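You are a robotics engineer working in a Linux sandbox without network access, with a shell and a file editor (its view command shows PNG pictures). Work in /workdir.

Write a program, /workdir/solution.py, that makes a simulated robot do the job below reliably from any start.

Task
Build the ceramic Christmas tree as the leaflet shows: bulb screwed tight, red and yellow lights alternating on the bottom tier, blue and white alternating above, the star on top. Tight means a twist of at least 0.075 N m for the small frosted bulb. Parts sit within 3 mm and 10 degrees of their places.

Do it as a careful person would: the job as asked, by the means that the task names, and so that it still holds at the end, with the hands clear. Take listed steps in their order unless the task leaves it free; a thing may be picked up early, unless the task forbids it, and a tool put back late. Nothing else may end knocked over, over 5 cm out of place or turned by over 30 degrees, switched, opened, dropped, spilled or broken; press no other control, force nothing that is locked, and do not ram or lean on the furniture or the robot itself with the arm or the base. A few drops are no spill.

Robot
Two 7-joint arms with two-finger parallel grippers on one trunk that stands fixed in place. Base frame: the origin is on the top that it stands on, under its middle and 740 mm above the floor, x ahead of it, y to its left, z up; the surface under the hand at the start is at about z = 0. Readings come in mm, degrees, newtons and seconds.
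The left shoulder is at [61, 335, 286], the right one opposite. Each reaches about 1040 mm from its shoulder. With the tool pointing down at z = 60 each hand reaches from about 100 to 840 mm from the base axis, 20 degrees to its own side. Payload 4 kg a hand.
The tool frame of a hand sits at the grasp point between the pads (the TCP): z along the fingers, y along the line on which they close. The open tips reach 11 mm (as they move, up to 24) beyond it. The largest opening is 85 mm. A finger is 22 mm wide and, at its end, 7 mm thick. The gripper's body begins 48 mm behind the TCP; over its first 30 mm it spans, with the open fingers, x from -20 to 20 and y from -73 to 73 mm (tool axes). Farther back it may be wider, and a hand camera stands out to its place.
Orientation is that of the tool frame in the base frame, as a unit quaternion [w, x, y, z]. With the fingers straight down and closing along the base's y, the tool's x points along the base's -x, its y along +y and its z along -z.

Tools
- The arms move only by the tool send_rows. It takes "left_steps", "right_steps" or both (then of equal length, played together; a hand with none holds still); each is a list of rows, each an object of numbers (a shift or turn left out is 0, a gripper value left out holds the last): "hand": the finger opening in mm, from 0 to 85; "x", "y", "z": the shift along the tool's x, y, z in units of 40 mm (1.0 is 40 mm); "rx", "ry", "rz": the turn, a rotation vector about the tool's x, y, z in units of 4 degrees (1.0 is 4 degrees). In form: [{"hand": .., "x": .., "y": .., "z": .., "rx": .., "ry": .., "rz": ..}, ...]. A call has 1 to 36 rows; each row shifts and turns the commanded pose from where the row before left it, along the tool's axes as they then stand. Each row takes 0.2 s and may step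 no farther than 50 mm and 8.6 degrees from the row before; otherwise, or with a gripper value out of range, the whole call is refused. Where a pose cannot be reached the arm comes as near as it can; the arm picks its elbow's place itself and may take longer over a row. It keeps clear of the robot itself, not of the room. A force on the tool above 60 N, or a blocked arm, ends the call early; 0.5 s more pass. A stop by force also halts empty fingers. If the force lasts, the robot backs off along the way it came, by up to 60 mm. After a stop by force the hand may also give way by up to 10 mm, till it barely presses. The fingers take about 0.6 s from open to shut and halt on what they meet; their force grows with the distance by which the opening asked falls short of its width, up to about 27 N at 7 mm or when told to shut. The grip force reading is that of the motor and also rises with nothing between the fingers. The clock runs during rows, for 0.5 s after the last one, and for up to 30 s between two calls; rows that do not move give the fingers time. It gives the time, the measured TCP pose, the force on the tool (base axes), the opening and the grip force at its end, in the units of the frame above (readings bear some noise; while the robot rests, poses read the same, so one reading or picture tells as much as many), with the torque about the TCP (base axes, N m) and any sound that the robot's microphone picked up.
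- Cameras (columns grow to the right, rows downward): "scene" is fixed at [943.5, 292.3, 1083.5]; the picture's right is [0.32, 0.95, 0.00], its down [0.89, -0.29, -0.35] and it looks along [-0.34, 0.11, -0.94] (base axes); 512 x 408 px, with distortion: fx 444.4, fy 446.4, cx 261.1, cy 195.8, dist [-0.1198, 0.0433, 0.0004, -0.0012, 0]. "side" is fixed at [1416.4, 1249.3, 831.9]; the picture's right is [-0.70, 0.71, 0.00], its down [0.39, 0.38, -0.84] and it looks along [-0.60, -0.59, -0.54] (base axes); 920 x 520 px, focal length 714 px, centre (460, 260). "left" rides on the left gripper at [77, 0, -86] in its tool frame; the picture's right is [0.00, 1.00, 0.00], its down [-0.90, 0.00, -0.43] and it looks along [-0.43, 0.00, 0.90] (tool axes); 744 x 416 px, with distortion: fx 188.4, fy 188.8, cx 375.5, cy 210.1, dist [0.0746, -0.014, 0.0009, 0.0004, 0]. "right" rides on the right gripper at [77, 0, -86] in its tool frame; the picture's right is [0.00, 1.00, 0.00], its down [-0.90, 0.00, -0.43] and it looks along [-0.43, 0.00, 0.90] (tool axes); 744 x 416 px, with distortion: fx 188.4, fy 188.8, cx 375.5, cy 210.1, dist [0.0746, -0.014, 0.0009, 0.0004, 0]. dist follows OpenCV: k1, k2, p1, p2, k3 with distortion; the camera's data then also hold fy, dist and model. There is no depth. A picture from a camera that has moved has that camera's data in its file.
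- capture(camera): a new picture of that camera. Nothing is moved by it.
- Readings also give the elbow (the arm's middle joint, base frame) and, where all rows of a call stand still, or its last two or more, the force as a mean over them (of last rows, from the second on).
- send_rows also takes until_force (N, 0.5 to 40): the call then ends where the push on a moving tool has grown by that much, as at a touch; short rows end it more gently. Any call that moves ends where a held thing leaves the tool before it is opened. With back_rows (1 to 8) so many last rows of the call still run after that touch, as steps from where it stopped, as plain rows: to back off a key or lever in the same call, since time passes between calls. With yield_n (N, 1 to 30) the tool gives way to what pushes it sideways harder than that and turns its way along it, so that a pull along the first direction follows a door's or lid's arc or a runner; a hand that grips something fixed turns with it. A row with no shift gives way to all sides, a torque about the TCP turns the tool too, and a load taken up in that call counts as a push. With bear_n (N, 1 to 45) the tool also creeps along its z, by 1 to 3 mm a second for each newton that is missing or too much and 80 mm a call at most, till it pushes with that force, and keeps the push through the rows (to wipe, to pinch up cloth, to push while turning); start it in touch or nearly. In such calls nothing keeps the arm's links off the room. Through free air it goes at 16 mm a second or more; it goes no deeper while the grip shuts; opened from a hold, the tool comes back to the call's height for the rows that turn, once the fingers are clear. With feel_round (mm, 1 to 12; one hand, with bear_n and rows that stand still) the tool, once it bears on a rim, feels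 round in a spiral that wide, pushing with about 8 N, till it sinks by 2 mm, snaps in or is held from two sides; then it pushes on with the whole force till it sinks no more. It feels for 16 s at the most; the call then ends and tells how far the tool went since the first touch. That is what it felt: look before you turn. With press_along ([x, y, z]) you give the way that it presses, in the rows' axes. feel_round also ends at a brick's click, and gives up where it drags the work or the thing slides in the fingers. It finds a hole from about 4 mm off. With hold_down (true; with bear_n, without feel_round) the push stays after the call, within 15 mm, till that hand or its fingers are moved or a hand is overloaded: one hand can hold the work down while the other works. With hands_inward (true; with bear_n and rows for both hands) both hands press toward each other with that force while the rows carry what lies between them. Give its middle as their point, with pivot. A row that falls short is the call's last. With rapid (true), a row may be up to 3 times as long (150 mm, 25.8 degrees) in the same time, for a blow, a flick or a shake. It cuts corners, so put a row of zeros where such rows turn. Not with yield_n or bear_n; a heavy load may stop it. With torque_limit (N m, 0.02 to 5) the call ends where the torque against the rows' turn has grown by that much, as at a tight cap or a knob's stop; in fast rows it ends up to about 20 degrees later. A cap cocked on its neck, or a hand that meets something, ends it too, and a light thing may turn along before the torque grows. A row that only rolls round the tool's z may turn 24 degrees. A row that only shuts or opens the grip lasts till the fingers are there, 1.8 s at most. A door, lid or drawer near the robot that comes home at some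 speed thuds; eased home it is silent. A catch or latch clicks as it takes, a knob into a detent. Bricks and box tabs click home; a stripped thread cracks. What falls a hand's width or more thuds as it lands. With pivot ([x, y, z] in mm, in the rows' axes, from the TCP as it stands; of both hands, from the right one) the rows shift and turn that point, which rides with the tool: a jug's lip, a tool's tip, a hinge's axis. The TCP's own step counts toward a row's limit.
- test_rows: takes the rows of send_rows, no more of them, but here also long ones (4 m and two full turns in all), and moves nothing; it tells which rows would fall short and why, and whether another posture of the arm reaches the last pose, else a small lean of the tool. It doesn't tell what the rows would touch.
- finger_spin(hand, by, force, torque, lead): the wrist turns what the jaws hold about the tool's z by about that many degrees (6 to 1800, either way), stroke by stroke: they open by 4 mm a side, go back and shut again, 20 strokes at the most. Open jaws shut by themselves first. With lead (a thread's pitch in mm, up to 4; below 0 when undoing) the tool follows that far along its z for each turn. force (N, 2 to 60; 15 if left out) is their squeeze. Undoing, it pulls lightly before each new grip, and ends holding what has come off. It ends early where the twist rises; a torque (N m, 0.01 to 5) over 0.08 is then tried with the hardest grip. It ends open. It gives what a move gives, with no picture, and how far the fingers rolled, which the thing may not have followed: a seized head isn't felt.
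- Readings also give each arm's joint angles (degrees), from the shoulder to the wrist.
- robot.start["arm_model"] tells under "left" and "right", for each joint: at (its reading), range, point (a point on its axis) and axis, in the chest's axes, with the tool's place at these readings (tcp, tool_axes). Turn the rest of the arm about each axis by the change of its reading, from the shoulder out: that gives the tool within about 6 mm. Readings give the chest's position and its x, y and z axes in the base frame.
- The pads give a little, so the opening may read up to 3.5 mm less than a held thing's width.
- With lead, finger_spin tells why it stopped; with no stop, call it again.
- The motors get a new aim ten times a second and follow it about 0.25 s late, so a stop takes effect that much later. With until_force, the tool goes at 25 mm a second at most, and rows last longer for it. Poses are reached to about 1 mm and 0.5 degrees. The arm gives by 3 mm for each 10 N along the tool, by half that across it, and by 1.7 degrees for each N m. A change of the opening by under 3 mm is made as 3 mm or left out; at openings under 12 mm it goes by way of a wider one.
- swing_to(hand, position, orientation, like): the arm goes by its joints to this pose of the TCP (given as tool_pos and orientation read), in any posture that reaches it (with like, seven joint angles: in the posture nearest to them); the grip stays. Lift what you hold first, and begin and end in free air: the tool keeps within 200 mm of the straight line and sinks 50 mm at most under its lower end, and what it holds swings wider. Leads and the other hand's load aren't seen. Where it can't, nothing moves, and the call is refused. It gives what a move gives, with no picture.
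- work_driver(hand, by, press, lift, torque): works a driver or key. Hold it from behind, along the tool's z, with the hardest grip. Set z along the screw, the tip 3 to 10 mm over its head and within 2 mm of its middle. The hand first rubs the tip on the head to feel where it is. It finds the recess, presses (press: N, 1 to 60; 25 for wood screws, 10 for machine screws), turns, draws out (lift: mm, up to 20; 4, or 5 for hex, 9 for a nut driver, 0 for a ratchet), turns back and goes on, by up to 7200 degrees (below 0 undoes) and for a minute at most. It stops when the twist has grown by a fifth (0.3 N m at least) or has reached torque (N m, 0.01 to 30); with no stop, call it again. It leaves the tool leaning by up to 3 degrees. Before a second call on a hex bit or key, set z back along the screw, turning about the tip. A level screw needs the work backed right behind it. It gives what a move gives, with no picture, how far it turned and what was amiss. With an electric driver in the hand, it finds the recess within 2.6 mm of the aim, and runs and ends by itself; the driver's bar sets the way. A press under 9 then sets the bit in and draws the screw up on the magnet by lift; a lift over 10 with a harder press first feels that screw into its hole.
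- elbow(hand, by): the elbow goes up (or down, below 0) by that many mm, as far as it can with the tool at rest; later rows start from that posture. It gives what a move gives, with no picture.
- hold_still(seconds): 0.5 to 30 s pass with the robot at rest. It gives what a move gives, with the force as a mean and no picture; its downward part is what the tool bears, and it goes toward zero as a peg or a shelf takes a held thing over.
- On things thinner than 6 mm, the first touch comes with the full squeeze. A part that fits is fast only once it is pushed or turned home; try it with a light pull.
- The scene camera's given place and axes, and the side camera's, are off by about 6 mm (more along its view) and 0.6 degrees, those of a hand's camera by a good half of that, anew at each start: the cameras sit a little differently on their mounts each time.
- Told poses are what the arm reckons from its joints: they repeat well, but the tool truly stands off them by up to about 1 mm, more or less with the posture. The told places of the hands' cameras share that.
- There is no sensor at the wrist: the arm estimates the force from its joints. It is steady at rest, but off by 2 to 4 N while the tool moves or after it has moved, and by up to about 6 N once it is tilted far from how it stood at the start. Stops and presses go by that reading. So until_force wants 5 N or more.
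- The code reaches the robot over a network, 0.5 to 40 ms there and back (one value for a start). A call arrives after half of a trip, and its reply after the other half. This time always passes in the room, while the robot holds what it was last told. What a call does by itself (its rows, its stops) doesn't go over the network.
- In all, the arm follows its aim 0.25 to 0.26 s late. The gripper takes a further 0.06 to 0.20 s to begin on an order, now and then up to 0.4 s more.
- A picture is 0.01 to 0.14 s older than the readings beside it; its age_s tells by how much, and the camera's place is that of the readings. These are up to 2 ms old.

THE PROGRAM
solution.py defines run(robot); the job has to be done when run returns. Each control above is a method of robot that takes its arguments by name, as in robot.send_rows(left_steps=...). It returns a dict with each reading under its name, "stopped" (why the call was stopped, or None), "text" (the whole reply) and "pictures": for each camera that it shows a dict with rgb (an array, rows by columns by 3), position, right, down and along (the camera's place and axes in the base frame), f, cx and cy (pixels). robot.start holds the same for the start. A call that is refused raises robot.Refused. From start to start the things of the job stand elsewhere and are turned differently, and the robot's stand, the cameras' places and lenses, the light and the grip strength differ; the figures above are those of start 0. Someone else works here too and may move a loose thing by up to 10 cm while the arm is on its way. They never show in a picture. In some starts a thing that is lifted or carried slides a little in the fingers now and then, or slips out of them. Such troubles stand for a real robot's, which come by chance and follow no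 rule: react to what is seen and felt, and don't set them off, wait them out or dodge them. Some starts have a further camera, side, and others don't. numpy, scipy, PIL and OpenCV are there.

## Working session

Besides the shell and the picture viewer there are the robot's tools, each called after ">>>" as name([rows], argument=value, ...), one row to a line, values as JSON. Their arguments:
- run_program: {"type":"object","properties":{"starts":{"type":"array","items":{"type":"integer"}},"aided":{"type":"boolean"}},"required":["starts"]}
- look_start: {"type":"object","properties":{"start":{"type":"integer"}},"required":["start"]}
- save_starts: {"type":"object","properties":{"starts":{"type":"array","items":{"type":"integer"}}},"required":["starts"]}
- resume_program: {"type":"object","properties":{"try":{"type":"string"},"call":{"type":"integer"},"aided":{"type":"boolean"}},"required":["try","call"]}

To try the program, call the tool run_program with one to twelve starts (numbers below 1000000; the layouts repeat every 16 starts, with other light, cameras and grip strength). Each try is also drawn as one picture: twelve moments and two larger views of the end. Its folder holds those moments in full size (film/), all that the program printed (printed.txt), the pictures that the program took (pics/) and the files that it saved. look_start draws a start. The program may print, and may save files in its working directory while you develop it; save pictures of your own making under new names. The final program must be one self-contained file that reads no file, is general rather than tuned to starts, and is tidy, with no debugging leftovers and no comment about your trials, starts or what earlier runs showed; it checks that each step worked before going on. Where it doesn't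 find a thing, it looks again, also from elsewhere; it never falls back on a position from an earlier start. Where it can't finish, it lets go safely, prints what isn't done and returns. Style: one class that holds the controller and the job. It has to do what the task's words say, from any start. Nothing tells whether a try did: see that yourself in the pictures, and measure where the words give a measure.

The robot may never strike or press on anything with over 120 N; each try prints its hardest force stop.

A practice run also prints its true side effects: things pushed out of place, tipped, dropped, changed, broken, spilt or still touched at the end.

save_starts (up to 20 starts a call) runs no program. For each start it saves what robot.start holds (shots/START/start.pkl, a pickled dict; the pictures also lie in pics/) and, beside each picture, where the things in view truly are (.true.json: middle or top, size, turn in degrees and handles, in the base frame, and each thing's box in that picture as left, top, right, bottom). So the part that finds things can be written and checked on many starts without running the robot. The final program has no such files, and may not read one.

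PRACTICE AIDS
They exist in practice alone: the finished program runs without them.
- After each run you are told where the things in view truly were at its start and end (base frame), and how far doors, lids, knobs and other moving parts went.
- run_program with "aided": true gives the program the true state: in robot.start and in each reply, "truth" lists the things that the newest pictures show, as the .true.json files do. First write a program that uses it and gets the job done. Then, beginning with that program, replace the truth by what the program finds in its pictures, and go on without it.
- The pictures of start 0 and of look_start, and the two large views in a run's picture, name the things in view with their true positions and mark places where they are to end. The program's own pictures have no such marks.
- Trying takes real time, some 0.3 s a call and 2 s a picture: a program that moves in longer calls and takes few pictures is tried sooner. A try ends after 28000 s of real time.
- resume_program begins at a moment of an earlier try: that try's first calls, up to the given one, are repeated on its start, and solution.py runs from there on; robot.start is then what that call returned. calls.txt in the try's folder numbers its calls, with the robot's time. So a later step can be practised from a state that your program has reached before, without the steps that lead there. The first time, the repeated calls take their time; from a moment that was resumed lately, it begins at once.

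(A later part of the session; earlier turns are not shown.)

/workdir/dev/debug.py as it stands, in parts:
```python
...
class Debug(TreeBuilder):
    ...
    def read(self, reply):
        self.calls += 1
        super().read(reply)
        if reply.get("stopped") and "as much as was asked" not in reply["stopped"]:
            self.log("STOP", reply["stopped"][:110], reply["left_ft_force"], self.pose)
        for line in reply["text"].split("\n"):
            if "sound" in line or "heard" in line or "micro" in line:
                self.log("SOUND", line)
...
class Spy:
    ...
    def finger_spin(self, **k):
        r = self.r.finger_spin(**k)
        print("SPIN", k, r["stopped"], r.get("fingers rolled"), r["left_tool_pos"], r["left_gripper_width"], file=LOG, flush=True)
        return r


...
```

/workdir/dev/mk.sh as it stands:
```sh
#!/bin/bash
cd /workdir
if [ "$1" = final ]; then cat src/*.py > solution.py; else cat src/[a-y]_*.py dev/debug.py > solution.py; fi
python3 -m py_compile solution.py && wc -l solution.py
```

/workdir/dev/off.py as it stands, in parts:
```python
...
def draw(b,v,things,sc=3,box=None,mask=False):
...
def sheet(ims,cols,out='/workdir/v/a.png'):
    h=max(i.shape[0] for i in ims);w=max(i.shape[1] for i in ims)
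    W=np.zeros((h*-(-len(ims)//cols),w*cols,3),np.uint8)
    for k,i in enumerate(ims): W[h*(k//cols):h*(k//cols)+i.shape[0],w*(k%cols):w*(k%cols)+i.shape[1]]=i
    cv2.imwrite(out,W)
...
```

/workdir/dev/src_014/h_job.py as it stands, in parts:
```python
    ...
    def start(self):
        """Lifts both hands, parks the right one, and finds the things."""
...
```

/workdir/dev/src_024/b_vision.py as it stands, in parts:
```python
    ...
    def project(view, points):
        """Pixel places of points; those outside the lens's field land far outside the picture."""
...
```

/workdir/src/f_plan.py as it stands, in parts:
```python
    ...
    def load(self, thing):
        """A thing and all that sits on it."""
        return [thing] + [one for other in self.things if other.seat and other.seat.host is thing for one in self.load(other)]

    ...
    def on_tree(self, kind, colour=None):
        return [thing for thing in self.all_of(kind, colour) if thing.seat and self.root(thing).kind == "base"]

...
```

>>> resume_program(try="026_start71", call=120, aided=true)

```text
start 71: the program ran to its end; ended at 395 s after 31 calls; force stops 0; side effects: none; picture: runs/028_start71/film.png
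truly, at the start (base frame, mm): white tree base middle [487.0, 419.0, 23.0], turned 98.0 degrees; large tree tier middle [607.0, 91.0, 31.0], turned 18.0 degrees; red peg light middle [714.0, 561.0, 6.0], turned 92.0 degrees; yellow peg light middle [539.0, 779.0, 18.0], turned -8.0 degrees; red peg light middle [733.0, 494.0, 18.0], turned 48.0 degrees; yellow peg light middle [639.0, 480.0, 18.0], turned -128.0 degrees; red peg light middle [524.0, 583.0, 18.0], turned -49.0 degrees; yellow peg light middle [568.0, 729.0, 18.0], turned -11.0 degrees; medium tree tier middle [629.0, 286.0, 29.0], turned 86.0 degrees; blue peg light middle [615.0, 816.0, 18.0], turned 21.0 degrees; white peg light middle [441.0, 632.0, 18.0], turned -92.0 degrees; blue peg light middle [498.0, 788.0, 18.0], turned 91.0 degrees; white peg light middle [465.0, 634.0, 18.0], turned -1.0 degrees; blue peg light middle [715.0, 783.0, 18.0], turned 65.0 degrees; white peg light middle [640.0, 534.0, 18.0], turned -90.0 degrees; pointed tree top middle [486.0, 287.0, 31.0], turned -102.0 degrees
truly, at the end (base frame, mm): white tree base middle [487.0, 419.0, 23.0], turned 98.0 degrees; large tree tier middle [607.0, 91.0, 31.0], turned 18.0 degrees; red peg light middle [714.0, 561.0, 6.0], turned 92.0 degrees; yellow peg light middle [539.0, 779.0, 18.0], turned -8.0 degrees; red peg light middle [733.0, 494.0, 18.0], turned 48.0 degrees; yellow peg light middle [639.0, 480.0, 18.0], turned -128.0 degrees; red peg light middle [524.0, 583.0, 18.0], turned -49.0 degrees; yellow peg light middle [568.0, 729.0, 18.0], turned -11.0 degrees; medium tree tier middle [629.0, 286.0, 29.0], turned 86.0 degrees; blue peg light middle [615.0, 816.0, 18.0], turned 21.0 degrees; white peg light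 middle [441.0, 632.0, 18.0], turned -92.0 degrees; blue peg light middle [498.0, 788.0, 18.0], turned 91.0 degrees; white peg light middle [465.0, 634.0, 18.0], turned -1.0 degrees; blue peg light middle [715.0, 783.0, 18.0], turned 65.0 degrees; white peg light middle [640.0, 534.0, 18.0], turned -90.0 degrees; pointed tree top middle [486.0, 287.0, 31.0], turned -102.0 degrees
[([487.0, 419.0, 23.0], 98.0)]
-12 0.05 the twist at the wrist rose to the torque asked for 0.0 2 [([487.0, 419.0, 23.0], 98.0)]
-12 0.075 the twist at the wrist rose to the torque asked for 0.0 2 [([487.0, 419.0, 23.0], 98.0)]
-12 0.09 the twist at the wrist rose to the torque asked for -1.0 2 [([487.0, 419.0, 23.0], 98.0)]
-12 0.11 None -12.0 1 [([487.0, 419.0, 23.0], 98.0)]
-12 0.13 None -12.0 1 [([487.0, 419.0, 23.0], 98.0)]
-12 0.16 None -12.0 1 [([487.0, 419.0, 23.0], 98.0)]
-60 0.16 None -60.0 1 [([487.0, 419.0, 23.0], 98.0)]
-40 0.05 None -40.0 1 [([487.0, 419.0, 23.0], 98.0)]
40 0.05 None 40.0 1 [([487.0, 419.0, 23.0], 98.0)]
-40 0.03 None -40.0 1 [([487.0, 419.0, 23.0], 98.0)]
30 0.03 None 30.0 1 [([487.0, 419.0, 23.0], 98.0)]
-40 0.02 None -40.0 1 [([487.0, 419.0, 23.0], 98.0)]
30 0.02 None 30.0 1 [([487.0, 419.0, 23.0], 98.0)]
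-30 0.01 the twist at the wrist rose to the torque asked for -2.0 2 [([487.0, 419.0, 23.0], 98.0)]
30 0.01 None 30.0 1 [([487.0, 419.0, 23.0], 98.0)]
```

```bash
cd /workdir; cat > solution.py <<'E'
def run(robot):
    def base():
        return [(t['centre'], t['yaw']) for t in robot.capture(camera='scene')['truth'] if 'base' in t['name']]
    for by, tq in ((12,.14),(12,.16),(12,.18),(12,.2),(12,.23),(12,.26),(50, .4)):
        r = robot.finger_spin(hand='left', by=by, torque=tq, force=20)
        print(by, tq, r['stopped'], r.get('fingers rolled'), r.get('strokes'), base())
    robot.send_rows(left_steps=[{'z': -0.5}] * 4)
E
grep spin runs/026_start49/calls.txt | tail -1
```

```text
116 291.7 s finger_spin
```

>>> resume_program(try="026_start71", call=120, aided=true)

```text
start 71: the program ran to its end; ended at 365 s after 15 calls; force stops 0; side effects: none; picture: runs/029_start71/film.png
truly, at the start (base frame, mm): white tree base middle [487.0, 419.0, 23.0], turned 98.0 degrees; large tree tier middle [607.0, 91.0, 31.0], turned 18.0 degrees; red peg light middle [714.0, 561.0, 6.0], turned 92.0 degrees; yellow peg light middle [539.0, 779.0, 18.0], turned -8.0 degrees; red peg light middle [733.0, 494.0, 18.0], turned 48.0 degrees; yellow peg light middle [639.0, 480.0, 18.0], turned -128.0 degrees; red peg light middle [524.0, 583.0, 18.0], turned -49.0 degrees; yellow peg light middle [568.0, 729.0, 18.0], turned -11.0 degrees; medium tree tier middle [629.0, 286.0, 29.0], turned 86.0 degrees; blue peg light middle [615.0, 816.0, 18.0], turned 21.0 degrees; white peg light middle [441.0, 632.0, 18.0], turned -92.0 degrees; blue peg light middle [498.0, 788.0, 18.0], turned 91.0 degrees; white peg light middle [465.0, 634.0,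 18.0], turned -1.0 degrees; blue peg light middle [715.0, 783.0, 18.0], turned 65.0 degrees; white peg light middle [640.0, 534.0, 18.0], turned -90.0 degrees; pointed tree top middle [486.0, 287.0, 31.0], turned -102.0 degrees
truly, at the end (base frame, mm): white tree base middle [489.0, 418.0, 23.0], turned 0.0 degrees; large tree tier middle [607.0, 91.0, 31.0], turned 18.0 degrees; red peg light middle [714.0, 561.0, 6.0], turned 92.0 degrees; yellow peg light middle [539.0, 779.0, 18.0], turned -8.0 degrees; red peg light middle [733.0, 494.0, 18.0], turned 48.0 degrees; yellow peg light middle [639.0, 480.0, 18.0], turned -128.0 degrees; red peg light middle [524.0, 583.0, 18.0], turned -49.0 degrees; yellow peg light middle [568.0, 729.0, 18.0], turned -11.0 degrees; medium tree tier middle [629.0, 286.0, 29.0], turned 86.0 degrees; blue peg light middle [615.0, 816.0, 18.0], turned 21.0 degrees; white peg light middle [441.0, 632.0, 18.0], turned -92.0 degrees; blue peg light middle [498.0, 788.0, 18.0], turned 91.0 degrees; white peg light middle [465.0, 634.0, 18.0], turned -1.0 degrees; blue peg light middle [715.0, 783.0, 18.0], turned 65.0 degrees; white peg light middle [640.0, 534.0, 18.0], turned -90.0 degrees; pointed tree top middle [486.0, 287.0, 31.0], turned -102.0 degrees
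12 0.14 the twist at the wrist rose to the torque asked for 1.0 2 [([487.0, 419.0, 23.0], 94.0)]
12 0.16 the twist at the wrist rose to the torque asked for 2.0 2 [([487.0, 419.0, 23.0], 89.0)]
12 0.18 the twist at the wrist rose to the torque asked for 1.0 2 [([487.0, 419.0, 23.0], 82.0)]
12 0.2 the twist at the wrist rose to the torque asked for 1.0 2 [([487.0, 419.0, 23.0], 75.0)]
12 0.23 the twist at the wrist rose to the torque asked for 2.0 2 [([488.0, 419.0, 23.0], 58.0)]
12 0.26 None 12.0 1 [([488.0, 419.0, 23.0], 47.0)]
50 0.4 None 50.0 1 [([489.0, 418.0, 23.0], 0.0)]
```

```bash
cd /workdir; cp dev/debug_full.py dev/debug.py; dev/mk.sh
```

```text
1622 solution.py
```

>>> run_program(starts=[109,74,75,76,77,78,79,80,81,82,83,84], aided=true)

```text
start 109: the program ran to its end; ended at 742 s after 450 calls; force stops 0; side effects: none; picture: runs/030_start109/film.png
truly, at the start (base frame, mm): white tree base middle [522.0, 434.0, 23.0], turned -93.0 degrees; large tree tier middle [621.0, 85.0, 31.0], turned 86.0 degrees; red peg light middle [576.0, 831.0, 18.0], turned -79.0 degrees; yellow peg light middle [442.0, 577.0, 18.0], turned -121.0 degrees; red peg light middle [557.0, 537.0, 18.0], turned -4.0 degrees; yellow peg light middle [420.0, 643.0, 18.0], turned 110.0 degrees; red peg light middle [721.0, 465.0, 18.0], turned -8.0 degrees; yellow peg light middle [536.0, 584.0, 18.0], turned 79.0 degrees; medium tree tier middle [624.0, 267.0, 29.0], turned -26.0 degrees; blue peg light middle [708.0, 838.0, 18.0], turned 21.0 degrees; white peg light middle [705.0, 665.0, 18.0], turned 74.0 degrees; blue peg light middle [563.0, 755.0, 18.0], turned -78.0 degrees; white peg light middle [410.0, 545.0, 18.0], turned 126.0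 degrees; blue peg light middle [652.0, 521.0, 18.0], turned -39.0 degrees; white peg light middle [687.0, 618.0, 6.0], turned 100.0 degrees; pointed tree top middle [472.0, 281.0, 31.0], turned -44.0 degrees
truly, at the end (base frame, mm): white tree base middle [522.0, 434.0, 23.0], turned -117.0 degrees; large tree tier middle [522.0, 436.0, 63.0], turned 90.0 degrees; red peg light middle [460.0, 472.0, 60.0], turned -21.0 degrees; yellow peg light middle [460.0, 401.0, 60.0], turned 178.0 degrees; red peg light middle [583.0, 471.0, 60.0], turned -48.0 degrees; yellow peg light middle [583.0, 400.0, 60.0], turned -153.0 degrees; red peg light middle [522.0, 365.0, 60.0], turned -127.0 degrees; yellow peg light middle [522.0, 507.0, 60.0], turned 80.0 degrees; medium tree tier middle [521.0, 436.0, 107.0], turned -28.0 degrees; blue peg light middle [477.0, 460.0, 106.0], turned 166.0 degrees; white peg light middle [566.0, 412.0, 106.0], turned 13.0 degrees; blue peg light middle [523.0, 385.0, 106.0], turned 179.0 degrees; white peg light middle [478.0, 409.0, 106.0], turned 157.0 degrees; blue peg light middle [565.0, 463.0, 106.0], turned -99.0 degrees; white peg light middle [519.0, 487.0, 106.0], turned 34.0 degrees; pointed tree top middle [522.0, 435.0, 152.0], turned -58.0 degrees
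The tree is built.

start 74: the program ran to its end; ended at 748 s after 470 calls; force stops 0; side effects: none; picture: runs/030_start74/film.png
truly, at the start (base frame, mm): white tree base middle [561.0, 436.0, 23.0], turned 83.0 degrees; large tree tier middle [596.0, 78.0, 31.0], turned -173.0 degrees; red peg light middle [510.0, 794.0, 18.0], turned 17.0 degrees; yellow peg light middle [584.0, 522.0, 18.0], turned 32.0 degrees; red peg light middle [705.0, 663.0, 18.0], turned -125.0 degrees; yellow peg light middle [614.0, 843.0, 18.0], turned -56.0 degrees; red peg light middle [692.0, 471.0, 18.0], turned 0.0 degrees; yellow peg light middle [573.0, 765.0, 18.0], turned 118.0 degrees; medium tree tier middle [609.0, 249.0, 29.0], turned -8.0 degrees; blue peg light middle [728.0, 694.0, 18.0], turned 118.0 degrees; white peg light middle [439.0, 706.0, 18.0], turned 13.0 degrees; blue peg light middle [629.0, 805.0, 18.0], turned -176.0 degrees; white peg light middle [427.0, 612.0, 18.0], turned -144.0 degrees; blue peg light middle [472.0, 586.0, 18.0], turned 76.0 degrees; white peg light middle [466.0, 759.0, 18.0], turned 71.0 degrees; pointed tree top middle [450.0, 242.0, 31.0], turned -130.0 degrees
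truly, at the end (base frame, mm): white tree base middle [561.0, 436.0, 23.0], turned 83.0 degrees; large tree tier middle [561.0, 437.0, 63.0], turned -180.0 degrees; red peg light middle [490.0, 436.0, 60.0], turned -43.0 degrees; yellow peg light middle [526.0, 375.0, 60.0], turned -9.0 degrees; red peg light middle [597.0, 498.0, 60.0], turned -94.0 degrees; yellow peg light middle [525.0, 497.0, 60.0], turned 49.0 degrees; red peg light middle [597.0, 375.0, 60.0], turned 59.0 degrees; yellow peg light middle [632.0, 437.0, 60.0], turned 134.0 degrees; medium tree tier middle [561.0, 437.0, 107.0], turned 0.0 degrees; blue peg light middle [587.0, 393.0, 106.0], turned -2.0 degrees; white peg light middle [612.0, 438.0, 106.0], turned -106.0 degrees; blue peg light middle [510.0, 437.0, 106.0], turned -85.0 degrees; white peg light middle [535.0, 481.0, 106.0], turned -114.0 degrees; blue peg light middle [586.0, 481.0, 106.0], turned 62.0 degrees; white peg light middle [536.0, 393.0, 106.0], turned 131.0 degrees; pointed tree top middle [561.0, 437.0, 152.0], turned -119.0 degrees
The tree is built.

start 75: the program ran to its end; ended at 887 s after 560 calls; force stops 0; side effects: none; picture: runs/030_start75/film.png
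truly, at the start (base frame, mm): white tree base middle [494.0, 479.0, 23.0], turned -170.0 degrees; large tree tier middle [585.0, 79.0, 31.0], turned -103.0 degrees; red peg light middle [694.0, 451.0, 18.0], turned -37.0 degrees; yellow peg light middle [627.0, 520.0, 18.0], turned 88.0 degrees; red peg light middle [649.0, 444.0, 18.0], turned -14.0 degrees; yellow peg light middle [401.0, 512.0, 18.0], turned -143.0 degrees; red peg light middle [580.0, 849.0, 18.0], turned 134.0 degrees; yellow peg light middle [640.0, 542.0, 6.0], turned 176.0 degrees; medium tree tier middle [631.0, 298.0, 29.0], turned 78.0 degrees; blue peg light middle [584.0, 701.0, 18.0], turned 125.0 degrees; white peg light middle [563.0, 790.0, 18.0], turned 171.0 degrees; blue peg light middle [695.0, 817.0, 18.0], turned -85.0 degrees; white peg light middle [655.0, 408.0, 18.0], turned -5.0 degrees; blue peg light middle [458.0, 588.0, 18.0], turned -141.0 degrees; white peg light middle [532.0, 573.0, 18.0], turned 104.0 degrees; pointed tree top middle [480.0, 245.0, 31.0], turned 1.0 degrees
truly, at the end (base frame, mm): white tree base middle [494.0, 479.0, 23.0], turned -171.0 degrees; large tree tier middle [495.0, 479.0, 63.0], turned -106.0 degrees; red peg light middle [514.0, 547.0, 60.0], turned 81.0 degrees; yellow peg light middle [476.0, 411.0, 60.0], turned 41.0 degrees; red peg light middle [545.0, 428.0, 60.0], turned -15.0 degrees; yellow peg light middle [564.0, 497.0, 60.0], turned 171.0 degrees; red peg light middle [426.0, 462.0, 60.0], turned -47.0 degrees; yellow peg light middle [445.0, 529.0, 60.0], turned 60.0 degrees; medium tree tier middle [495.0, 477.0, 107.0], turned 74.0 degrees; blue peg light middle [509.0, 527.0, 106.0], turned -115.0 degrees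; white peg light middle [460.0, 514.0, 106.0], turned -70.0 degrees; blue peg light middle [445.0, 465.0, 106.0], turned 80.0 degrees; white peg light middle [544.0, 490.0, 106.0], turned -7.0 degrees; blue peg light middle [531.0, 441.0, 106.0], turned -143.0 degrees; white peg light middle [481.0, 428.0, 106.0], turned 74.0 degrees; pointed tree top middle [494.0, 477.0, 152.0], turned 14.0 degrees
The tree is built.

start 76: the program ran to its end; ended at 259 s after 94 calls; force stops 0; side effects: none; picture: runs/030_start76/film.png
truly, at the start (base frame, mm): white tree base middle [519.0, 465.0, 23.0], turned -92.0 degrees; large tree tier middle [596.0, 77.0, 31.0], turned 175.0 degrees; red peg light middle [711.0, 835.0, 18.0], turned -1.0 degrees; yellow peg light middle [676.0, 401.0, 18.0], turned -76.0 degrees; red peg light middle [456.0, 714.0, 18.0], turned 18.0 degrees; yellow peg light middle [726.0, 514.0, 18.0], turned 92.0 degrees; red peg light middle [703.0, 550.0, 18.0], turned 2.0 degrees; yellow peg light middle [670.0, 549.0, 18.0], turned -59.0 degrees; medium tree tier middle [575.0, 283.0, 29.0], turned 178.0 degrees; blue peg light middle [461.0, 635.0, 18.0], turned -40.0 degrees; white peg light middle [681.0, 470.0, 18.0], turned -79.0 degrees; blue peg light middle [442.0, 678.0, 18.0], turned -19.0 degrees; white peg light middle [546.0, 581.0, 18.0], turned 61.0 degrees; blue peg light middle [723.0, 760.0, 18.0], turned -63.0 degrees; white peg light middle [552.0, 819.0, 18.0], turned 175.0 degrees; pointed tree top middle [455.0, 236.0, 31.0], turned -93.0 degrees
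truly, at the end (base frame, mm): white tree base middle [519.0, 464.0, 23.0], turned -93.0 degrees; large tree tier middle [596.0, 77.0, 31.0], turned 175.0 degrees; red peg light middle [711.0, 835.0, 18.0], turned -1.0 degrees; yellow peg light middle [676.0, 401.0, 18.0], turned -76.0 degrees; red peg light middle [456.0, 714.0, 18.0], turned 18.0 degrees; yellow peg light middle [726.0, 514.0, 18.0], turned 92.0 degrees; red peg light middle [703.0, 550.0, 18.0], turned 2.0 degrees; yellow peg light middle [670.0, 549.0, 18.0], turned -59.0 degrees; medium tree tier middle [575.0, 283.0, 29.0], turned 178.0 degrees; blue peg light middle [461.0, 635.0, 18.0], turned -40.0 degrees; white peg light middle [681.0, 470.0, 18.0], turned -79.0 degrees; blue peg light middle [442.0, 678.0, 18.0], turned -19.0 degrees; white peg light middle [546.0, 581.0, 18.0], turned 61.0 degrees; blue peg light middle [723.0, 760.0, 18.0], turned -63.0 degrees; white peg light middle [552.0, 819.0, 18.0], turned 175.0 degrees; pointed tree top middle [455.0, 236.0, 31.0], turned -93.0 degrees
Trouble: there is no clear way for the hand.
Trouble: there is no clear way for the hand.
Trouble: there is no clear way for the hand.
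Trouble: there is no clear way for the hand.
Trouble: there is no clear way for the hand.
Trouble: there is no clear way for the hand.
Trouble: there is no clear way for the hand.
Trouble: there is no clear way for the hand.
Not done: setting on the large tier, setting the yellow lights, setting the red lights, setting on the medium tier, setting the white lights, setting the blue lights, setting on the top, setting on the star, checking the tree.

start 77: the program ran to its end; ended at 709 s after 444 calls; force stops 0; side effects: none; picture: runs/030_start77/film.png
truly, at the start (base frame, mm): white tree base middle [522.0, 434.0, 23.0], turned -93.0 degrees; large tree tier middle [621.0, 85.0, 31.0], turned 86.0 degrees; red peg light middle [576.0, 831.0, 18.0], turned -79.0 degrees; yellow peg light middle [442.0, 577.0, 18.0], turned -121.0 degrees; red peg light middle [557.0, 537.0, 18.0], turned -4.0 degrees; yellow peg light middle [420.0, 643.0, 18.0], turned 110.0 degrees; red peg light middle [721.0, 465.0, 18.0], turned -8.0 degrees; yellow peg light middle [536.0, 584.0, 18.0], turned 79.0 degrees; medium tree tier middle [624.0, 267.0, 29.0], turned -26.0 degrees; blue peg light middle [708.0, 838.0, 18.0], turned 21.0 degrees; white peg light middle [705.0, 665.0, 18.0], turned 74.0 degrees; blue peg light middle [563.0, 755.0, 18.0], turned -78.0 degrees; white peg light middle [410.0, 545.0, 18.0], turned 126.0 degrees; blue peg light middle [652.0, 521.0, 18.0], turned -39.0 degrees; white peg light middle [687.0, 618.0, 6.0], turned 100.0 degrees; pointed tree top middle [472.0, 281.0, 31.0], turned -44.0 degrees
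truly, at the end (base frame, mm): white tree base middle [522.0, 433.0, 23.0], turned -93.0 degrees; large tree tier middle [521.0, 433.0, 63.0], turned 119.0 degrees; red peg light middle [485.0, 372.0, 60.0], turned 69.0 degrees; yellow peg light middle [558.0, 493.0, 60.0], turned -62.0 degrees; red peg light middle [487.0, 495.0, 60.0], turned 41.0 degrees; yellow peg light middle [556.0, 370.0, 60.0], turned -161.0 degrees; red peg light middle [592.0, 432.0, 60.0], turned -99.0 degrees; yellow peg light middle [450.0, 433.0, 60.0], turned 170.0 degrees; medium tree tier middle [520.0, 431.0, 107.0], turned -1.0 degrees; blue peg light middle [494.0, 387.0, 106.0], turned 21.0 degrees; white peg light middle [546.0, 475.0, 106.0], turned 132.0 degrees; blue peg light middle [495.0, 476.0, 106.0], turned 26.0 degrees; white peg light middle [470.0, 432.0, 106.0], turned 96.0 degrees; blue peg light middle [571.0, 431.0, 106.0], turned 21.0 degrees; white peg light middle [545.0, 387.0, 106.0], turned -117.0 degrees; pointed tree top middle [521.0, 431.0, 152.0], turned -31.0 degrees
The tree is built.

start 78: the program ran to its end; ended at 292 s after 116 calls; force stops 0; side effects: none; picture: runs/030_start78/film.png
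truly, at the start (base frame, mm): white tree base middle [479.0, 448.0, 23.0], turned -69.0 degrees; large tree tier middle [536.0, 98.0, 31.0], turned -6.0 degrees; red peg light middle [715.0, 612.0, 18.0], turned -103.0 degrees; yellow peg light middle [735.0, 337.0, 18.0], turned -93.0 degrees; red peg light middle [482.0, 758.0, 18.0], turned -57.0 degrees; yellow peg light middle [458.0, 721.0, 18.0], turned -131.0 degrees; red peg light middle [644.0, 516.0, 18.0], turned -101.0 degrees; yellow peg light middle [692.0, 496.0, 18.0], turned 161.0 degrees; medium tree tier middle [626.0, 288.0, 29.0], turned 93.0 degrees; blue peg light middle [550.0, 756.0, 18.0], turned -112.0 degrees; white peg light middle [672.0, 540.0, 6.0], turned -1.0 degrees; blue peg light middle [579.0, 785.0, 6.0], turned -91.0 degrees; white peg light middle [410.0, 598.0, 18.0], turned 39.0 degrees; blue peg light middle [681.0, 829.0, 18.0], turned -50.0 degrees; white peg light middle [589.0, 540.0, 18.0], turned -160.0 degrees; pointed tree top middle [455.0, 256.0, 31.0], turned 94.0 degrees
truly, at the end (base frame, mm): white tree base middle [478.0, 448.0, 23.0], turned -71.0 degrees; large tree tier middle [536.0, 98.0, 31.0], turned -6.0 degrees; red peg light middle [715.0, 612.0, 18.0], turned -103.0 degrees; yellow peg light middle [735.0, 337.0, 18.0], turned -93.0 degrees; red peg light middle [482.0, 758.0, 18.0], turned -57.0 degrees; yellow peg light middle [458.0, 721.0, 18.0], turned -131.0 degrees; red peg light middle [644.0, 516.0, 18.0], turned -101.0 degrees; yellow peg light middle [692.0, 496.0, 18.0], turned 161.0 degrees; medium tree tier middle [626.0, 288.0, 29.0], turned 93.0 degrees; blue peg light middle [550.0, 756.0, 18.0], turned -112.0 degrees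; white peg light middle [672.0, 540.0, 6.0], turned -1.0 degrees; blue peg light middle [579.0, 785.0, 6.0], turned -91.0 degrees; white peg light middle [410.0, 598.0, 18.0], turned 39.0 degrees; blue peg light middle [681.0, 829.0, 18.0], turned -50.0 degrees; white peg light middle [589.0, 540.0, 18.0], turned -160.0 degrees; pointed tree top middle [455.0, 256.0, 31.0], turned 94.0 degrees
Trouble: there is no clear way for the hand.
Trouble: there is no clear way for the hand.
Trouble: there is no clear way for the hand.
Trouble: there is no clear way for the hand.
Trouble: there is no clear way for the hand.
Trouble: there is no clear way for the hand.
Trouble: there is no clear way for the hand.
Trouble: there is no clear way for the hand.
Not done: setting on the large tier, setting the yellow lights, setting the red lights, setting on the medium tier, setting the white lights, setting the blue lights, setting on the top, setting on the star, checking the tree.

start 79: the program ran to its end; ended at 795 s after 487 calls; force stops 0; side effects: none; picture: runs/030_start79/film.png
truly, at the start (base frame, mm): white tree base middle [517.0, 467.0, 23.0], turned -90.0 degrees; large tree tier middle [542.0, 97.0, 31.0], turned 145.0 degrees; red peg light middle [541.0, 582.0, 18.0], turned 56.0 degrees; yellow peg light middle [691.0, 508.0, 18.0], turned 150.0 degrees; red peg light middle [431.0, 593.0, 18.0], turned -171.0 degrees; yellow peg light middle [658.0, 835.0, 18.0], turned -22.0 degrees; red peg light middle [481.0, 735.0, 18.0], turned -164.0 degrees; yellow peg light middle [679.0, 473.0, 18.0], turned -88.0 degrees; medium tree tier middle [643.0, 322.0, 29.0], turned 104.0 degrees; blue peg light middle [738.0, 657.0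, 18.0], turned -144.0 degrees; white peg light middle [397.0, 511.0, 18.0], turned -101.0 degrees; blue peg light middle [542.0, 839.0, 18.0], turned -101.0 degrees; white peg light middle [581.0, 698.0, 18.0], turned 159.0 degrees; blue peg light middle [624.0, 529.0, 18.0], turned -110.0 degrees; white peg light middle [569.0, 790.0, 18.0], turned 178.0 degrees; pointed tree top middle [457.0, 336.0, 31.0], turned -174.0 degrees
truly, at the end (base frame, mm): white tree base middle [518.0, 469.0, 23.0], turned -109.0 degrees; large tree tier middle [519.0, 469.0, 63.0], turned 150.0 degrees; red peg light middle [518.0, 398.0, 60.0], turned 55.0 degrees; yellow peg light middle [580.0, 433.0, 60.0], turned 30.0 degrees; red peg light middle [580.0, 504.0, 60.0], turned -172.0 degrees; yellow peg light middle [457.0, 434.0, 60.0], turned 173.0 degrees; red peg light middle [457.0, 504.0, 60.0], turned -149.0 degrees; yellow peg light middle [519.0, 540.0, 60.0], turned -88.0 degrees; medium tree tier middle [520.0, 468.0, 107.0], turned 91.0 degrees; blue peg light middle [520.0, 417.0, 106.0], turned 95.0 degrees; white peg light middle [476.0, 442.0, 106.0], turned -121.0 degrees; blue peg light middle [475.0, 493.0, 106.0], turned -40.0 degrees; white peg light middle [564.0, 443.0, 106.0], turned 129.0 degrees; blue peg light middle [563.0, 495.0, 106.0], turned -79.0 degrees; white peg light middle [519.0, 519.0, 106.0], turned 164.0 degrees; pointed tree top middle [520.0, 470.0, 152.0], turned -149.0 degrees
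Trouble: the top slipped out of the fingers.
The tree is built.

start 80: the program ran to its end; ended at 787 s after 483 calls; force stops 0; side effects: none; picture: runs/030_start80/film.png
truly, at the start (base frame, mm): white tree base middle [532.0, 460.0, 23.0], turned 81.0 degrees; large tree tier middle [551.0, 87.0, 31.0], turned 116.0 degrees; red peg light middle [431.0, 517.0, 18.0], turned -16.0 degrees; yellow peg light middle [615.0, 845.0, 18.0], turned -97.0 degrees; red peg light middle [482.0, 579.0, 18.0], turned -79.0 degrees; yellow peg light middle [711.0, 495.0, 18.0], turned 82.0 degrees; red peg light middle [466.0, 783.0, 18.0], turned 57.0 degrees; yellow peg light middle [690.0, 461.0, 18.0], turned 4.0 degrees; medium tree tier middle [648.0, 283.0, 29.0], turned 106.0 degrees; blue peg light middle [534.0, 358.0, 18.0], turned 169.0 degrees; white peg light middle [473.0, 746.0, 18.0], turned 178.0 degrees; blue peg light middle [713.0, 837.0, 18.0], turned -55.0 degrees; white peg light middle [692.0, 649.0, 18.0], turned 158.0 degrees; blue peg light middle [741.0, 545.0, 18.0], turned -157.0 degrees; white peg light middle [741.0, 454.0, 18.0], turned -99.0 degrees; pointed tree top middle [455.0, 273.0, 31.0], turned 47.0 degrees
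truly, at the end (base frame, mm): white tree base middle [532.0, 459.0, 23.0], turned 79.0 degrees; large tree tier middle [532.0, 460.0, 63.0], turned 120.0 degrees; red peg light middle [462.0, 460.0, 60.0], turned -142.0 degrees; yellow peg light middle [497.0, 398.0, 60.0], turned 143.0 degrees; red peg light middle [568.0, 520.0, 60.0], turned -80.0 degrees; yellow peg light middle [497.0, 521.0, 60.0], turned -159.0 degrees; red peg light middle [567.0, 398.0, 60.0], turned 118.0 degrees; yellow peg light middle [603.0, 459.0, 60.0], turned 65.0 degrees; medium tree tier middle [532.0, 459.0, 107.0], turned 122.0 degrees; blue peg light middle [482.0, 457.0, 106.0], turned -54.0 degrees; white peg light middle [508.0, 414.0, 106.0], turned 119.0 degrees; blue peg light middle [559.0, 416.0, 106.0], turned 176.0 degrees; white peg light middle [506.0, 502.0, 106.0], turned -81.0 degrees; blue peg light middle [556.0, 504.0, 106.0], turned -155.0 degrees; white peg light middle [583.0, 461.0, 106.0], turned -112.0 degrees; pointed tree top middle [532.0, 459.0, 152.0], turned 62.0 degrees
The tree is built.

start 81: the program ran to its end; ended at 759 s after 475 calls; force stops 0; side effects: none; picture: runs/030_start81/film.png
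truly, at the start (base frame, mm): white tree base middle [560.0, 461.0, 23.0], turned 96.0 degrees; large tree tier middle [617.0, 107.0, 31.0], turned -88.0 degrees; red peg light middle [465.0, 630.0, 18.0], turned 43.0 degrees; yellow peg light middle [538.0, 805.0, 18.0], turned 15.0 degrees; red peg light middle [650.0, 459.0, 18.0], turned -138.0 degrees; yellow peg light middle [395.0, 511.0, 18.0], turned -179.0 degrees; red peg light middle [574.0, 724.0, 18.0], turned 111.0 degrees; yellow peg light middle [558.0, 564.0, 18.0], turned 171.0 degrees; medium tree tier middle [623.0, 277.0, 29.0], turned 86.0 degrees; blue peg light middle [695.0, 860.0, 18.0], turned 11.0 degrees; white peg light middle [677.0, 549.0, 18.0], turned 69.0 degrees; blue peg light middle [687.0, 588.0, 18.0], turned 141.0 degrees; white peg light middle [693.0, 658.0, 18.0], turned -47.0 degrees; blue peg light middle [719.0, 433.0, 18.0], turned -52.0 degrees; white peg light middle [430.0, 566.0, 18.0], turned 29.0 degrees; pointed tree top middle [460.0, 226.0, 31.0], turned 20.0 degrees
truly, at the end (base frame, mm): white tree base middle [560.0, 461.0, 23.0], turned 95.0 degrees; large tree tier middle [561.0, 461.0, 63.0], turned -90.0 degrees; red peg light middle [562.0, 532.0, 60.0], turned 44.0 degrees; yellow peg light middle [623.0, 496.0, 60.0], turned 74.0 degrees; red peg light middle [500.0, 426.0, 60.0], turned -77.0 degrees; yellow peg light middle [500.0, 497.0, 60.0], turned 166.0 degrees; red peg light middle [622.0, 426.0, 60.0], turned 80.0 degrees; yellow peg light middle [561.0, 390.0, 60.0], turned 32.0 degrees; medium tree tier middle [562.0, 462.0, 107.0], turned 89.0 degrees; blue peg light middle [518.0, 437.0, 106.0], turned -155.0 degrees; white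 peg light middle [518.0, 488.0, 106.0], turned 128.0 degrees; blue peg light middle [563.0, 513.0, 106.0], turned -144.0 degrees; white peg light middle [562.0, 411.0, 106.0], turned -137.0 degrees; blue peg light middle [606.0, 436.0, 106.0], turned -24.0 degrees; white peg light middle [607.0, 487.0, 106.0], turned -77.0 degrees; pointed tree top middle [562.0, 461.0, 152.0], turned 29.0 degrees
Trouble: there is no clear way for the hand.
The tree is built.

start 82: the program ran to its end; ended at 751 s after 460 calls; force stops 0; side effects: none; picture: runs/030_start82/film.png
truly, at the start (base frame, mm): white tree base middle [537.0, 458.0, 23.0], turned 90.0 degrees; large tree tier middle [530.0, 114.0, 31.0], turned 86.0 degrees; red peg light middle [502.0, 576.0, 18.0], turned -61.0 degrees; yellow peg light middle [568.0, 665.0, 18.0], turned 71.0 degrees; red peg light middle [435.0, 510.0, 18.0], turned -68.0 degrees; yellow peg light middle [457.0, 662.0, 18.0], turned -145.0 degrees; red peg light middle [425.0, 627.0, 18.0], turned -91.0 degrees; yellow peg light middle [454.0, 558.0, 18.0], turned -152.0 degrees; medium tree tier middle [617.0, 297.0, 29.0], turned 77.0 degrees; blue peg light middle [705.0, 429.0, 18.0], turned -159.0 degrees; white peg light middle [734.0, 366.0, 18.0], turned 26.0 degrees; blue peg light middle [704.0, 602.0, 18.0], turned 146.0 degrees; white peg light middle [688.0, 483.0, 18.0], turned -145.0 degrees; blue peg light middle [621.0, 545.0, 18.0], turned -33.0 degrees; white peg light middle [621.0, 832.0, 18.0], turned 49.0 degrees; pointed tree top middle [469.0, 306.0, 31.0], turned 126.0 degrees
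truly, at the end (base frame, mm): white tree base middle [537.0, 458.0, 23.0], turned 90.0 degrees; large tree tier middle [537.0, 458.0, 63.0], turned 120.0 degrees; red peg light middle [608.0, 457.0, 60.0], turned 31.0 degrees; yellow peg light middle [572.0, 396.0, 60.0], turned -4.0 degrees; red peg light middle [502.0, 397.0, 60.0], turned -145.0 degrees; yellow peg light middle [573.0, 519.0, 60.0], turned -85.0 degrees; red peg light middle [502.0, 519.0, 60.0], turned 29.0 degrees; yellow peg light middle [466.0, 458.0, 60.0], turned -62.0 degrees; medium tree tier middle [538.0, 457.0, 107.0], turned 60.0 degrees; blue peg light middle [513.0, 501.0, 106.0], turned -9.0 degrees; white peg light middle [564.0, 413.0, 106.0], turned -94.0 degrees; blue peg light middle [513.0, 413.0, 106.0], turned 24.0 degrees; white peg light middle [563.0, 501.0, 106.0], turned 169.0 degrees; blue peg light middle [589.0, 457.0, 106.0], turned 58.0 degrees; white peg light middle [488.0, 457.0, 106.0], turned 154.0 degrees; pointed tree top middle [538.0, 457.0, 152.0], turned 151.0 degrees
Trouble: there is no clear way for the hand.
Trouble: the top slipped out of the fingers.
The tree is built.

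start 83: the program ran to its end; ended at 302 s after 118 calls; force stops 0; side effects: none; picture: runs/030_start83/film.png
truly, at the start (base frame, mm): white tree base middle [483.0, 439.0, 23.0], turned -87.0 degrees; large tree tier middle [566.0, 63.0, 31.0], turned 3.0 degrees; red peg light middle [677.0, 808.0, 18.0], turned 163.0 degrees; yellow peg light middle [626.0, 823.0, 18.0], turned 138.0 degrees; red peg light middle [648.0, 421.0, 18.0], turned 153.0 degrees; yellow peg light middle [667.0, 537.0, 18.0], turned 149.0 degrees; red peg light middle [727.0, 648.0, 6.0], turned -71.0 degrees; yellow peg light middle [583.0, 766.0, 18.0], turned -16.0 degrees; medium tree tier middle [634.0, 264.0, 29.0], turned 92.0 degrees; blue peg light middle [425.0, 526.0, 18.0], turned -41.0 degrees; white peg light middle [743.0, 824.0, 18.0], turned -9.0 degrees; blue peg light middle [591.0, 633.0, 18.0], turned 106.0 degrees; white peg light middle [587.0, 593.0, 18.0], turned -14.0 degrees; blue peg light middle [584.0, 733.0, 18.0], turned 159.0 degrees; white peg light middle [427.0, 717.0, 18.0], turned -68.0 degrees; pointed tree top middle [488.0, 296.0, 31.0], turned 89.0 degrees
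truly, at the end (base frame, mm): white tree base middle [483.0, 440.0, 23.0], turned -89.0 degrees; large tree tier middle [566.0, 63.0, 31.0], turned 3.0 degrees; red peg light middle [677.0, 808.0, 18.0], turned 163.0 degrees; yellow peg light middle [626.0, 823.0, 18.0], turned 138.0 degrees; red peg light middle [648.0, 421.0, 18.0], turned 153.0 degrees; yellow peg light middle [667.0, 537.0, 18.0], turned 149.0 degrees; red peg light middle [727.0, 648.0, 6.0], turned -71.0 degrees; yellow peg light middle [583.0, 766.0, 18.0], turned -16.0 degrees; medium tree tier middle [634.0, 264.0, 29.0], turned 92.0 degrees; blue peg light middle [425.0, 526.0, 18.0], turned -41.0 degrees; white peg light middle [743.0, 824.0, 18.0], turned -9.0 degrees; blue peg light middle [591.0, 633.0, 18.0], turned 106.0 degrees; white peg light middle [587.0, 593.0, 18.0], turned -14.0 degrees; blue peg light middle [584.0, 733.0, 18.0], turned 159.0 degrees; white peg light middle [427.0, 717.0, 18.0], turned -68.0 degrees; pointed tree top middle [488.0, 296.0, 31.0], turned 89.0 degrees
Trouble: there is no clear way for the hand.
Trouble: there is no clear way for the hand.
Trouble: there is no clear way for the hand.
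Trouble: there is no clear way for the hand.
Trouble: there is no clear way for the hand.
Trouble: there is no clear way for the hand.
Trouble: there is no clear way for the hand.
Trouble: there is no clear way for the hand.
Not done: setting on the large tier, setting the yellow lights, setting the red lights, setting on the medium tier, setting the white lights, setting the blue lights, setting on the top, setting on the star, checking the tree.

start 84: the program ran to its end; ended at 777 s after 496 calls; force stops 0; side effects: none; picture: runs/030_start84/film.png
truly, at the start (base frame, mm): white tree base middle [550.0, 445.0, 23.0], turned 90.0 degrees; large tree tier middle [498.0, 63.0, 31.0], turned -95.0 degrees; red peg light middle [649.0, 529.0, 18.0], turned 45.0 degrees; yellow peg light middle [632.0, 460.0, 18.0], turned 43.0 degrees; red peg light middle [704.0, 600.0, 18.0], turned -60.0 degrees; yellow peg light middle [450.0, 425.0, 18.0], turned 107.0 degrees; red peg light middle [664.0, 809.0, 18.0], turned -135.0 degrees; yellow peg light middle [415.0, 591.0, 18.0], turned 10.0 degrees; medium tree tier middle [561.0, 250.0, 29.0], turned 18.0 degrees; blue peg light middle [706.0, 844.0, 18.0], turned 40.0 degrees; white peg light middle [560.0, 531.0, 18.0], turned 20.0 degrees; blue peg light middle [741.0, 414.0, 18.0], turned 34.0 degrees; white peg light middle [685.0, 548.0, 18.0], turned -159.0 degrees; blue peg light middle [458.0, 515.0, 18.0], turned 53.0 degrees; white peg light middle [724.0, 506.0, 18.0], turned 162.0 degrees; pointed tree top middle [429.0, 262.0, 31.0], turned -179.0 degrees
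truly, at the end (base frame, mm): white tree base middle [549.0, 445.0, 23.0], turned 89.0 degrees; large tree tier middle [550.0, 445.0, 63.0], turned -90.0 degrees; red peg light middle [489.0, 481.0, 60.0], turned 45.0 degrees; yellow peg light middle [551.0, 516.0, 60.0], turned 84.0 degrees; red peg light middle [612.0, 481.0, 60.0], turned 3.0 degrees; yellow peg light middle [612.0, 410.0, 60.0], turned 14.0 degrees; red peg light middle [550.0, 375.0, 60.0], turned 58.0 degrees; yellow peg light middle [489.0, 410.0, 60.0], turned 10.0 degrees; medium tree tier middle [551.0, 446.0, 107.0], turned 29.0 degrees; blue peg light middle [507.0, 471.0, 106.0], turned 158.0 degrees; white peg light middle [506.0, 421.0, 106.0], turned -52.0 degrees; blue peg light middle [595.0, 471.0, 106.0], turned 124.0 degrees; white peg light middle [594.0, 420.0, 106.0], turned -130.0 degrees; blue peg light middle [550.0, 395.0, 106.0], turned 8.0 degrees; white peg light middle [552.0, 496.0, 106.0], turned -78.0 degrees; pointed tree top middle [552.0, 446.0, 152.0], turned 179.0 degrees
Trouble: there is no clear way for the hand.
The tree is built.
```

```bash
cd /workdir; for s in 76 78 83 81 82 84; do grep TROUBLE runs/030_start$s/log.txt | head -3 | cut -c1-250; done; for s in 109 79; do grep SPIN runs/030_start$s/log.txt | sed -E "s/SPIN.*'by': (np.float64\()?([0-9.]+).*'force': 20\}/\2/; s/the twist at the wrist rose to the torque asked for/STIFF/" | tr '\n' ';' | cut -c1-900; echo; done; python3 - <<'E'
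import pickle
s=pickle.load(open('shots/0/start.pkl','rb')); print(s['arm_model']['left']['range'])
E
```

```text
[243|91] TROUBLE there is no clear way for the hand [ 519.1  464.1  129.5 -334.    -0.    -0.4] j [-44.  43. -47.  94.  35.  60. 141.]
[246|92] TROUBLE there is no clear way for the hand [ 518.3  464.   159.7 -334.    -0.    -0.4] j [-45.  41. -49.  92.  33.  63. 142.]
[248|93] TROUBLE there is no clear way for the hand [ 519.   464.7  189.1 -334.    -0.    -0.4] j [-46.  39. -50.  89.  31.  68. 144.]
[274|113] TROUBLE there is no clear way for the hand [479.5 448.1 127.4  18.2   0.8   0.1] j [  15.   35.   45.  105.  -30.   53. -154.]
[276|114] TROUBLE there is no clear way for the hand [479.4 448.5 157.9  18.2   0.8   0.1] j [  16.   32.   48.  103.  -27.   57. -156.]
[279|115] TROUBLE there is no clear way for the hand [479.4 447.9 188.   18.2   0.8   0.1] j [  18.   30.   49.  100.  -24.   61. -159.]
[281|115] TROUBLE there is no clear way for the hand [482.4 439.9 128.3  19.6  -0.5   0.3] j [  20.   38.   54.  105.  -37.   56. -149.]
[284|116] TROUBLE there is no clear way for the hand [482.8 440.1 158.9  19.5  -0.5   0.1] j [  22.   35.   56.  103.  -34.   60. -152.]
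[287|117] TROUBLE there is no clear way for the hand [482.3 440.5 188.6  19.5  -0.5   0.1] j [  23.   33.   59.  100.  -31.   64. -154.]
[264|115] TROUBLE there is no clear way for the hand [ 560.8  462.2  128.4 -332.6    0.1    0.2] j [-41.  47. -47.  86.  37.  63. 139.]
[279|118] TROUBLE there is no clear way for the hand [ 536.9  457.4  131.  -329.     0.1    0.9] j [-38.  41. -39.  92.  30.  57. 139.]
[678|400] TROUBLE the top slipped out of the fingers [ 469.2  305.6  198.3 -113.9    0.    -0. ] j [-11.  22. -19. 102.   8.  57. -78.]
[265|113] TROUBLE there is no clear way for the hand [ 550.4  446.2  129.4 -334.7    0.2   -0.1] j [-41.  47. -50.  88.  39.  64. 137.]
790 None 790.0 [521.4, 434.5, 84.5] 32.1;12 None 12.0 [521.4, 434.6, 84.5] 32.1;12 None 12.0 [521.5, 434.5, 84.3] 32.1;12 None 12.0 [521.4, 434.4, 84.2] 32.1;12 None 12.0 [521.6, 434.4, 84.2] 32.1;12 None 12.0 [521.7, 434.3, 84.2] 32.1;12 None 12.0 [521.7, 434.3, 84.1] 32.1;12 None 12.0 [521.7, 434.2, 84.0] 32.1;12 None 12.0 [521.7, 434.2, 84.0] 32.1;12 None 12.0 [521.6, 434.1, 83.5] 32.1;12 None 12.0 [521.7, 434.2, 83.5] 32.1;12 STIFF 1.0 [521.7, 434.3, 83.5] 32.1;

790 None 790.0 [517.7, 468.0, 85.5] 32.1;12 None 12.0 [517.8, 468.1, 85.4] 32.1;12 None 12.0 [517.8, 468.2, 85.3] 32.1;12 None 12.0 [517.8, 468.1, 85.2] 32.1;12 None 12.0 [517.8, 468.0, 85.2] 32.1;12 None 12.0 [517.8, 468.0, 85.1] 32.1;12 None 12.0 [517.9, 468.0, 85.1] 32.1;12 None 12.0 [517.9, 468.1, 85.1] 32.1;12 None 12.0 [517.7, 468.2, 85.1] 32.1;12 None 12.0 [517.8, 468.1, 85.0] 32.1;12 STIFF 1.0 [517.9, 468.3, 85.0] 31.5;

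[[-175.0, 175.0], [-126.0, 126.0], [-175.0, 175.0], [2.0, 145.0], [-175.0, 175.0], [-117.0, 117.0], [-175.0, 175.0]]
```

```bash
cd /workdir; export OMP_NUM_THREADS=1; cat > dev/w20.py <<'E'
exec(open('/workdir/dev/off.py').read())
ims=[]
for run in ('030_start74','030_start77','030_start80'):
    for f in sorted(glob.glob(f'/workdir/runs/{run}/v*.pkl'))[15:36]:
        b,v=load(f)
        if b.held and b.held.kind=='large' or (not b.held and b.on_tree('bulb') and not b.on_tree('large') and np.linalg.norm(v.tool.p[:2]-b.one('base').p[:2])<20):
            u,w=b.project(v,b.on(b.one('base'),[0,0,20])).round().astype(int); h=100
            u=np.clip(u,h,744-h);w=np.clip(w,h,416-h)
            ims.append(draw(b,v,[],2,(u-h,w-h,u+h,w+h))); print(f,[t['yaw'] for t in v.truth if 'base' in t['name']],v.pose if hasattr(v,'pose') else b.pose)
sheet(ims[:12],4)
E
python3 dev/w20.py; ls v | head -40
```

```text
/workdir/runs/030_start74/v020.pkl [83.0] [560.6  450.9  127.3  -89.78  -0.59  39.51]
/workdir/runs/030_start74/v021.pkl [83.0] [ 560.5   435.1   144.5  -159.96   -0.34   -0.06]
/workdir/runs/030_start74/v026.pkl [83.0] [ 590.6   542.    170.3  -285.69   -0.16    0.02]
/workdir/runs/030_start74/v027.pkl [83.0] [ 561.3   435.2   126.7  -285.2     0.25    0.62]
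/workdir/runs/030_start77/v017.pkl [-93.0] [517.6  449.3  125.1  -74.74   0.24  49.98]
/workdir/runs/030_start77/v018.pkl [-93.0] [ 521.3   433.3   144.7  -160.08   -0.02    0.11]
/workdir/runs/030_start77/v020.pkl [-93.0] [ 549.6   540.6   170.7  -284.95    0.02    0.16]
/workdir/runs/030_start77/v021.pkl [-93.0] [ 521.    433.5   127.   -284.79   -0.21    0.27]
/workdir/runs/030_start80/v020.pkl [81.0] [525.4  473.7  127.1  -60.17  -0.18  39.82]
/workdir/runs/030_start80/v021.pkl [81.0] [ 531.8   459.9   144.5  -159.96    0.06   -0.34]
/workdir/runs/030_start80/v029.pkl [79.0] [ 453.5   538.5   170.   -224.92   -0.21    0.09]
/workdir/runs/030_start80/v030.pkl [79.0] [ 531.5   459.    126.7  -225.28    0.16    0.68]
a.png
b.png
o1
o2
o3
```

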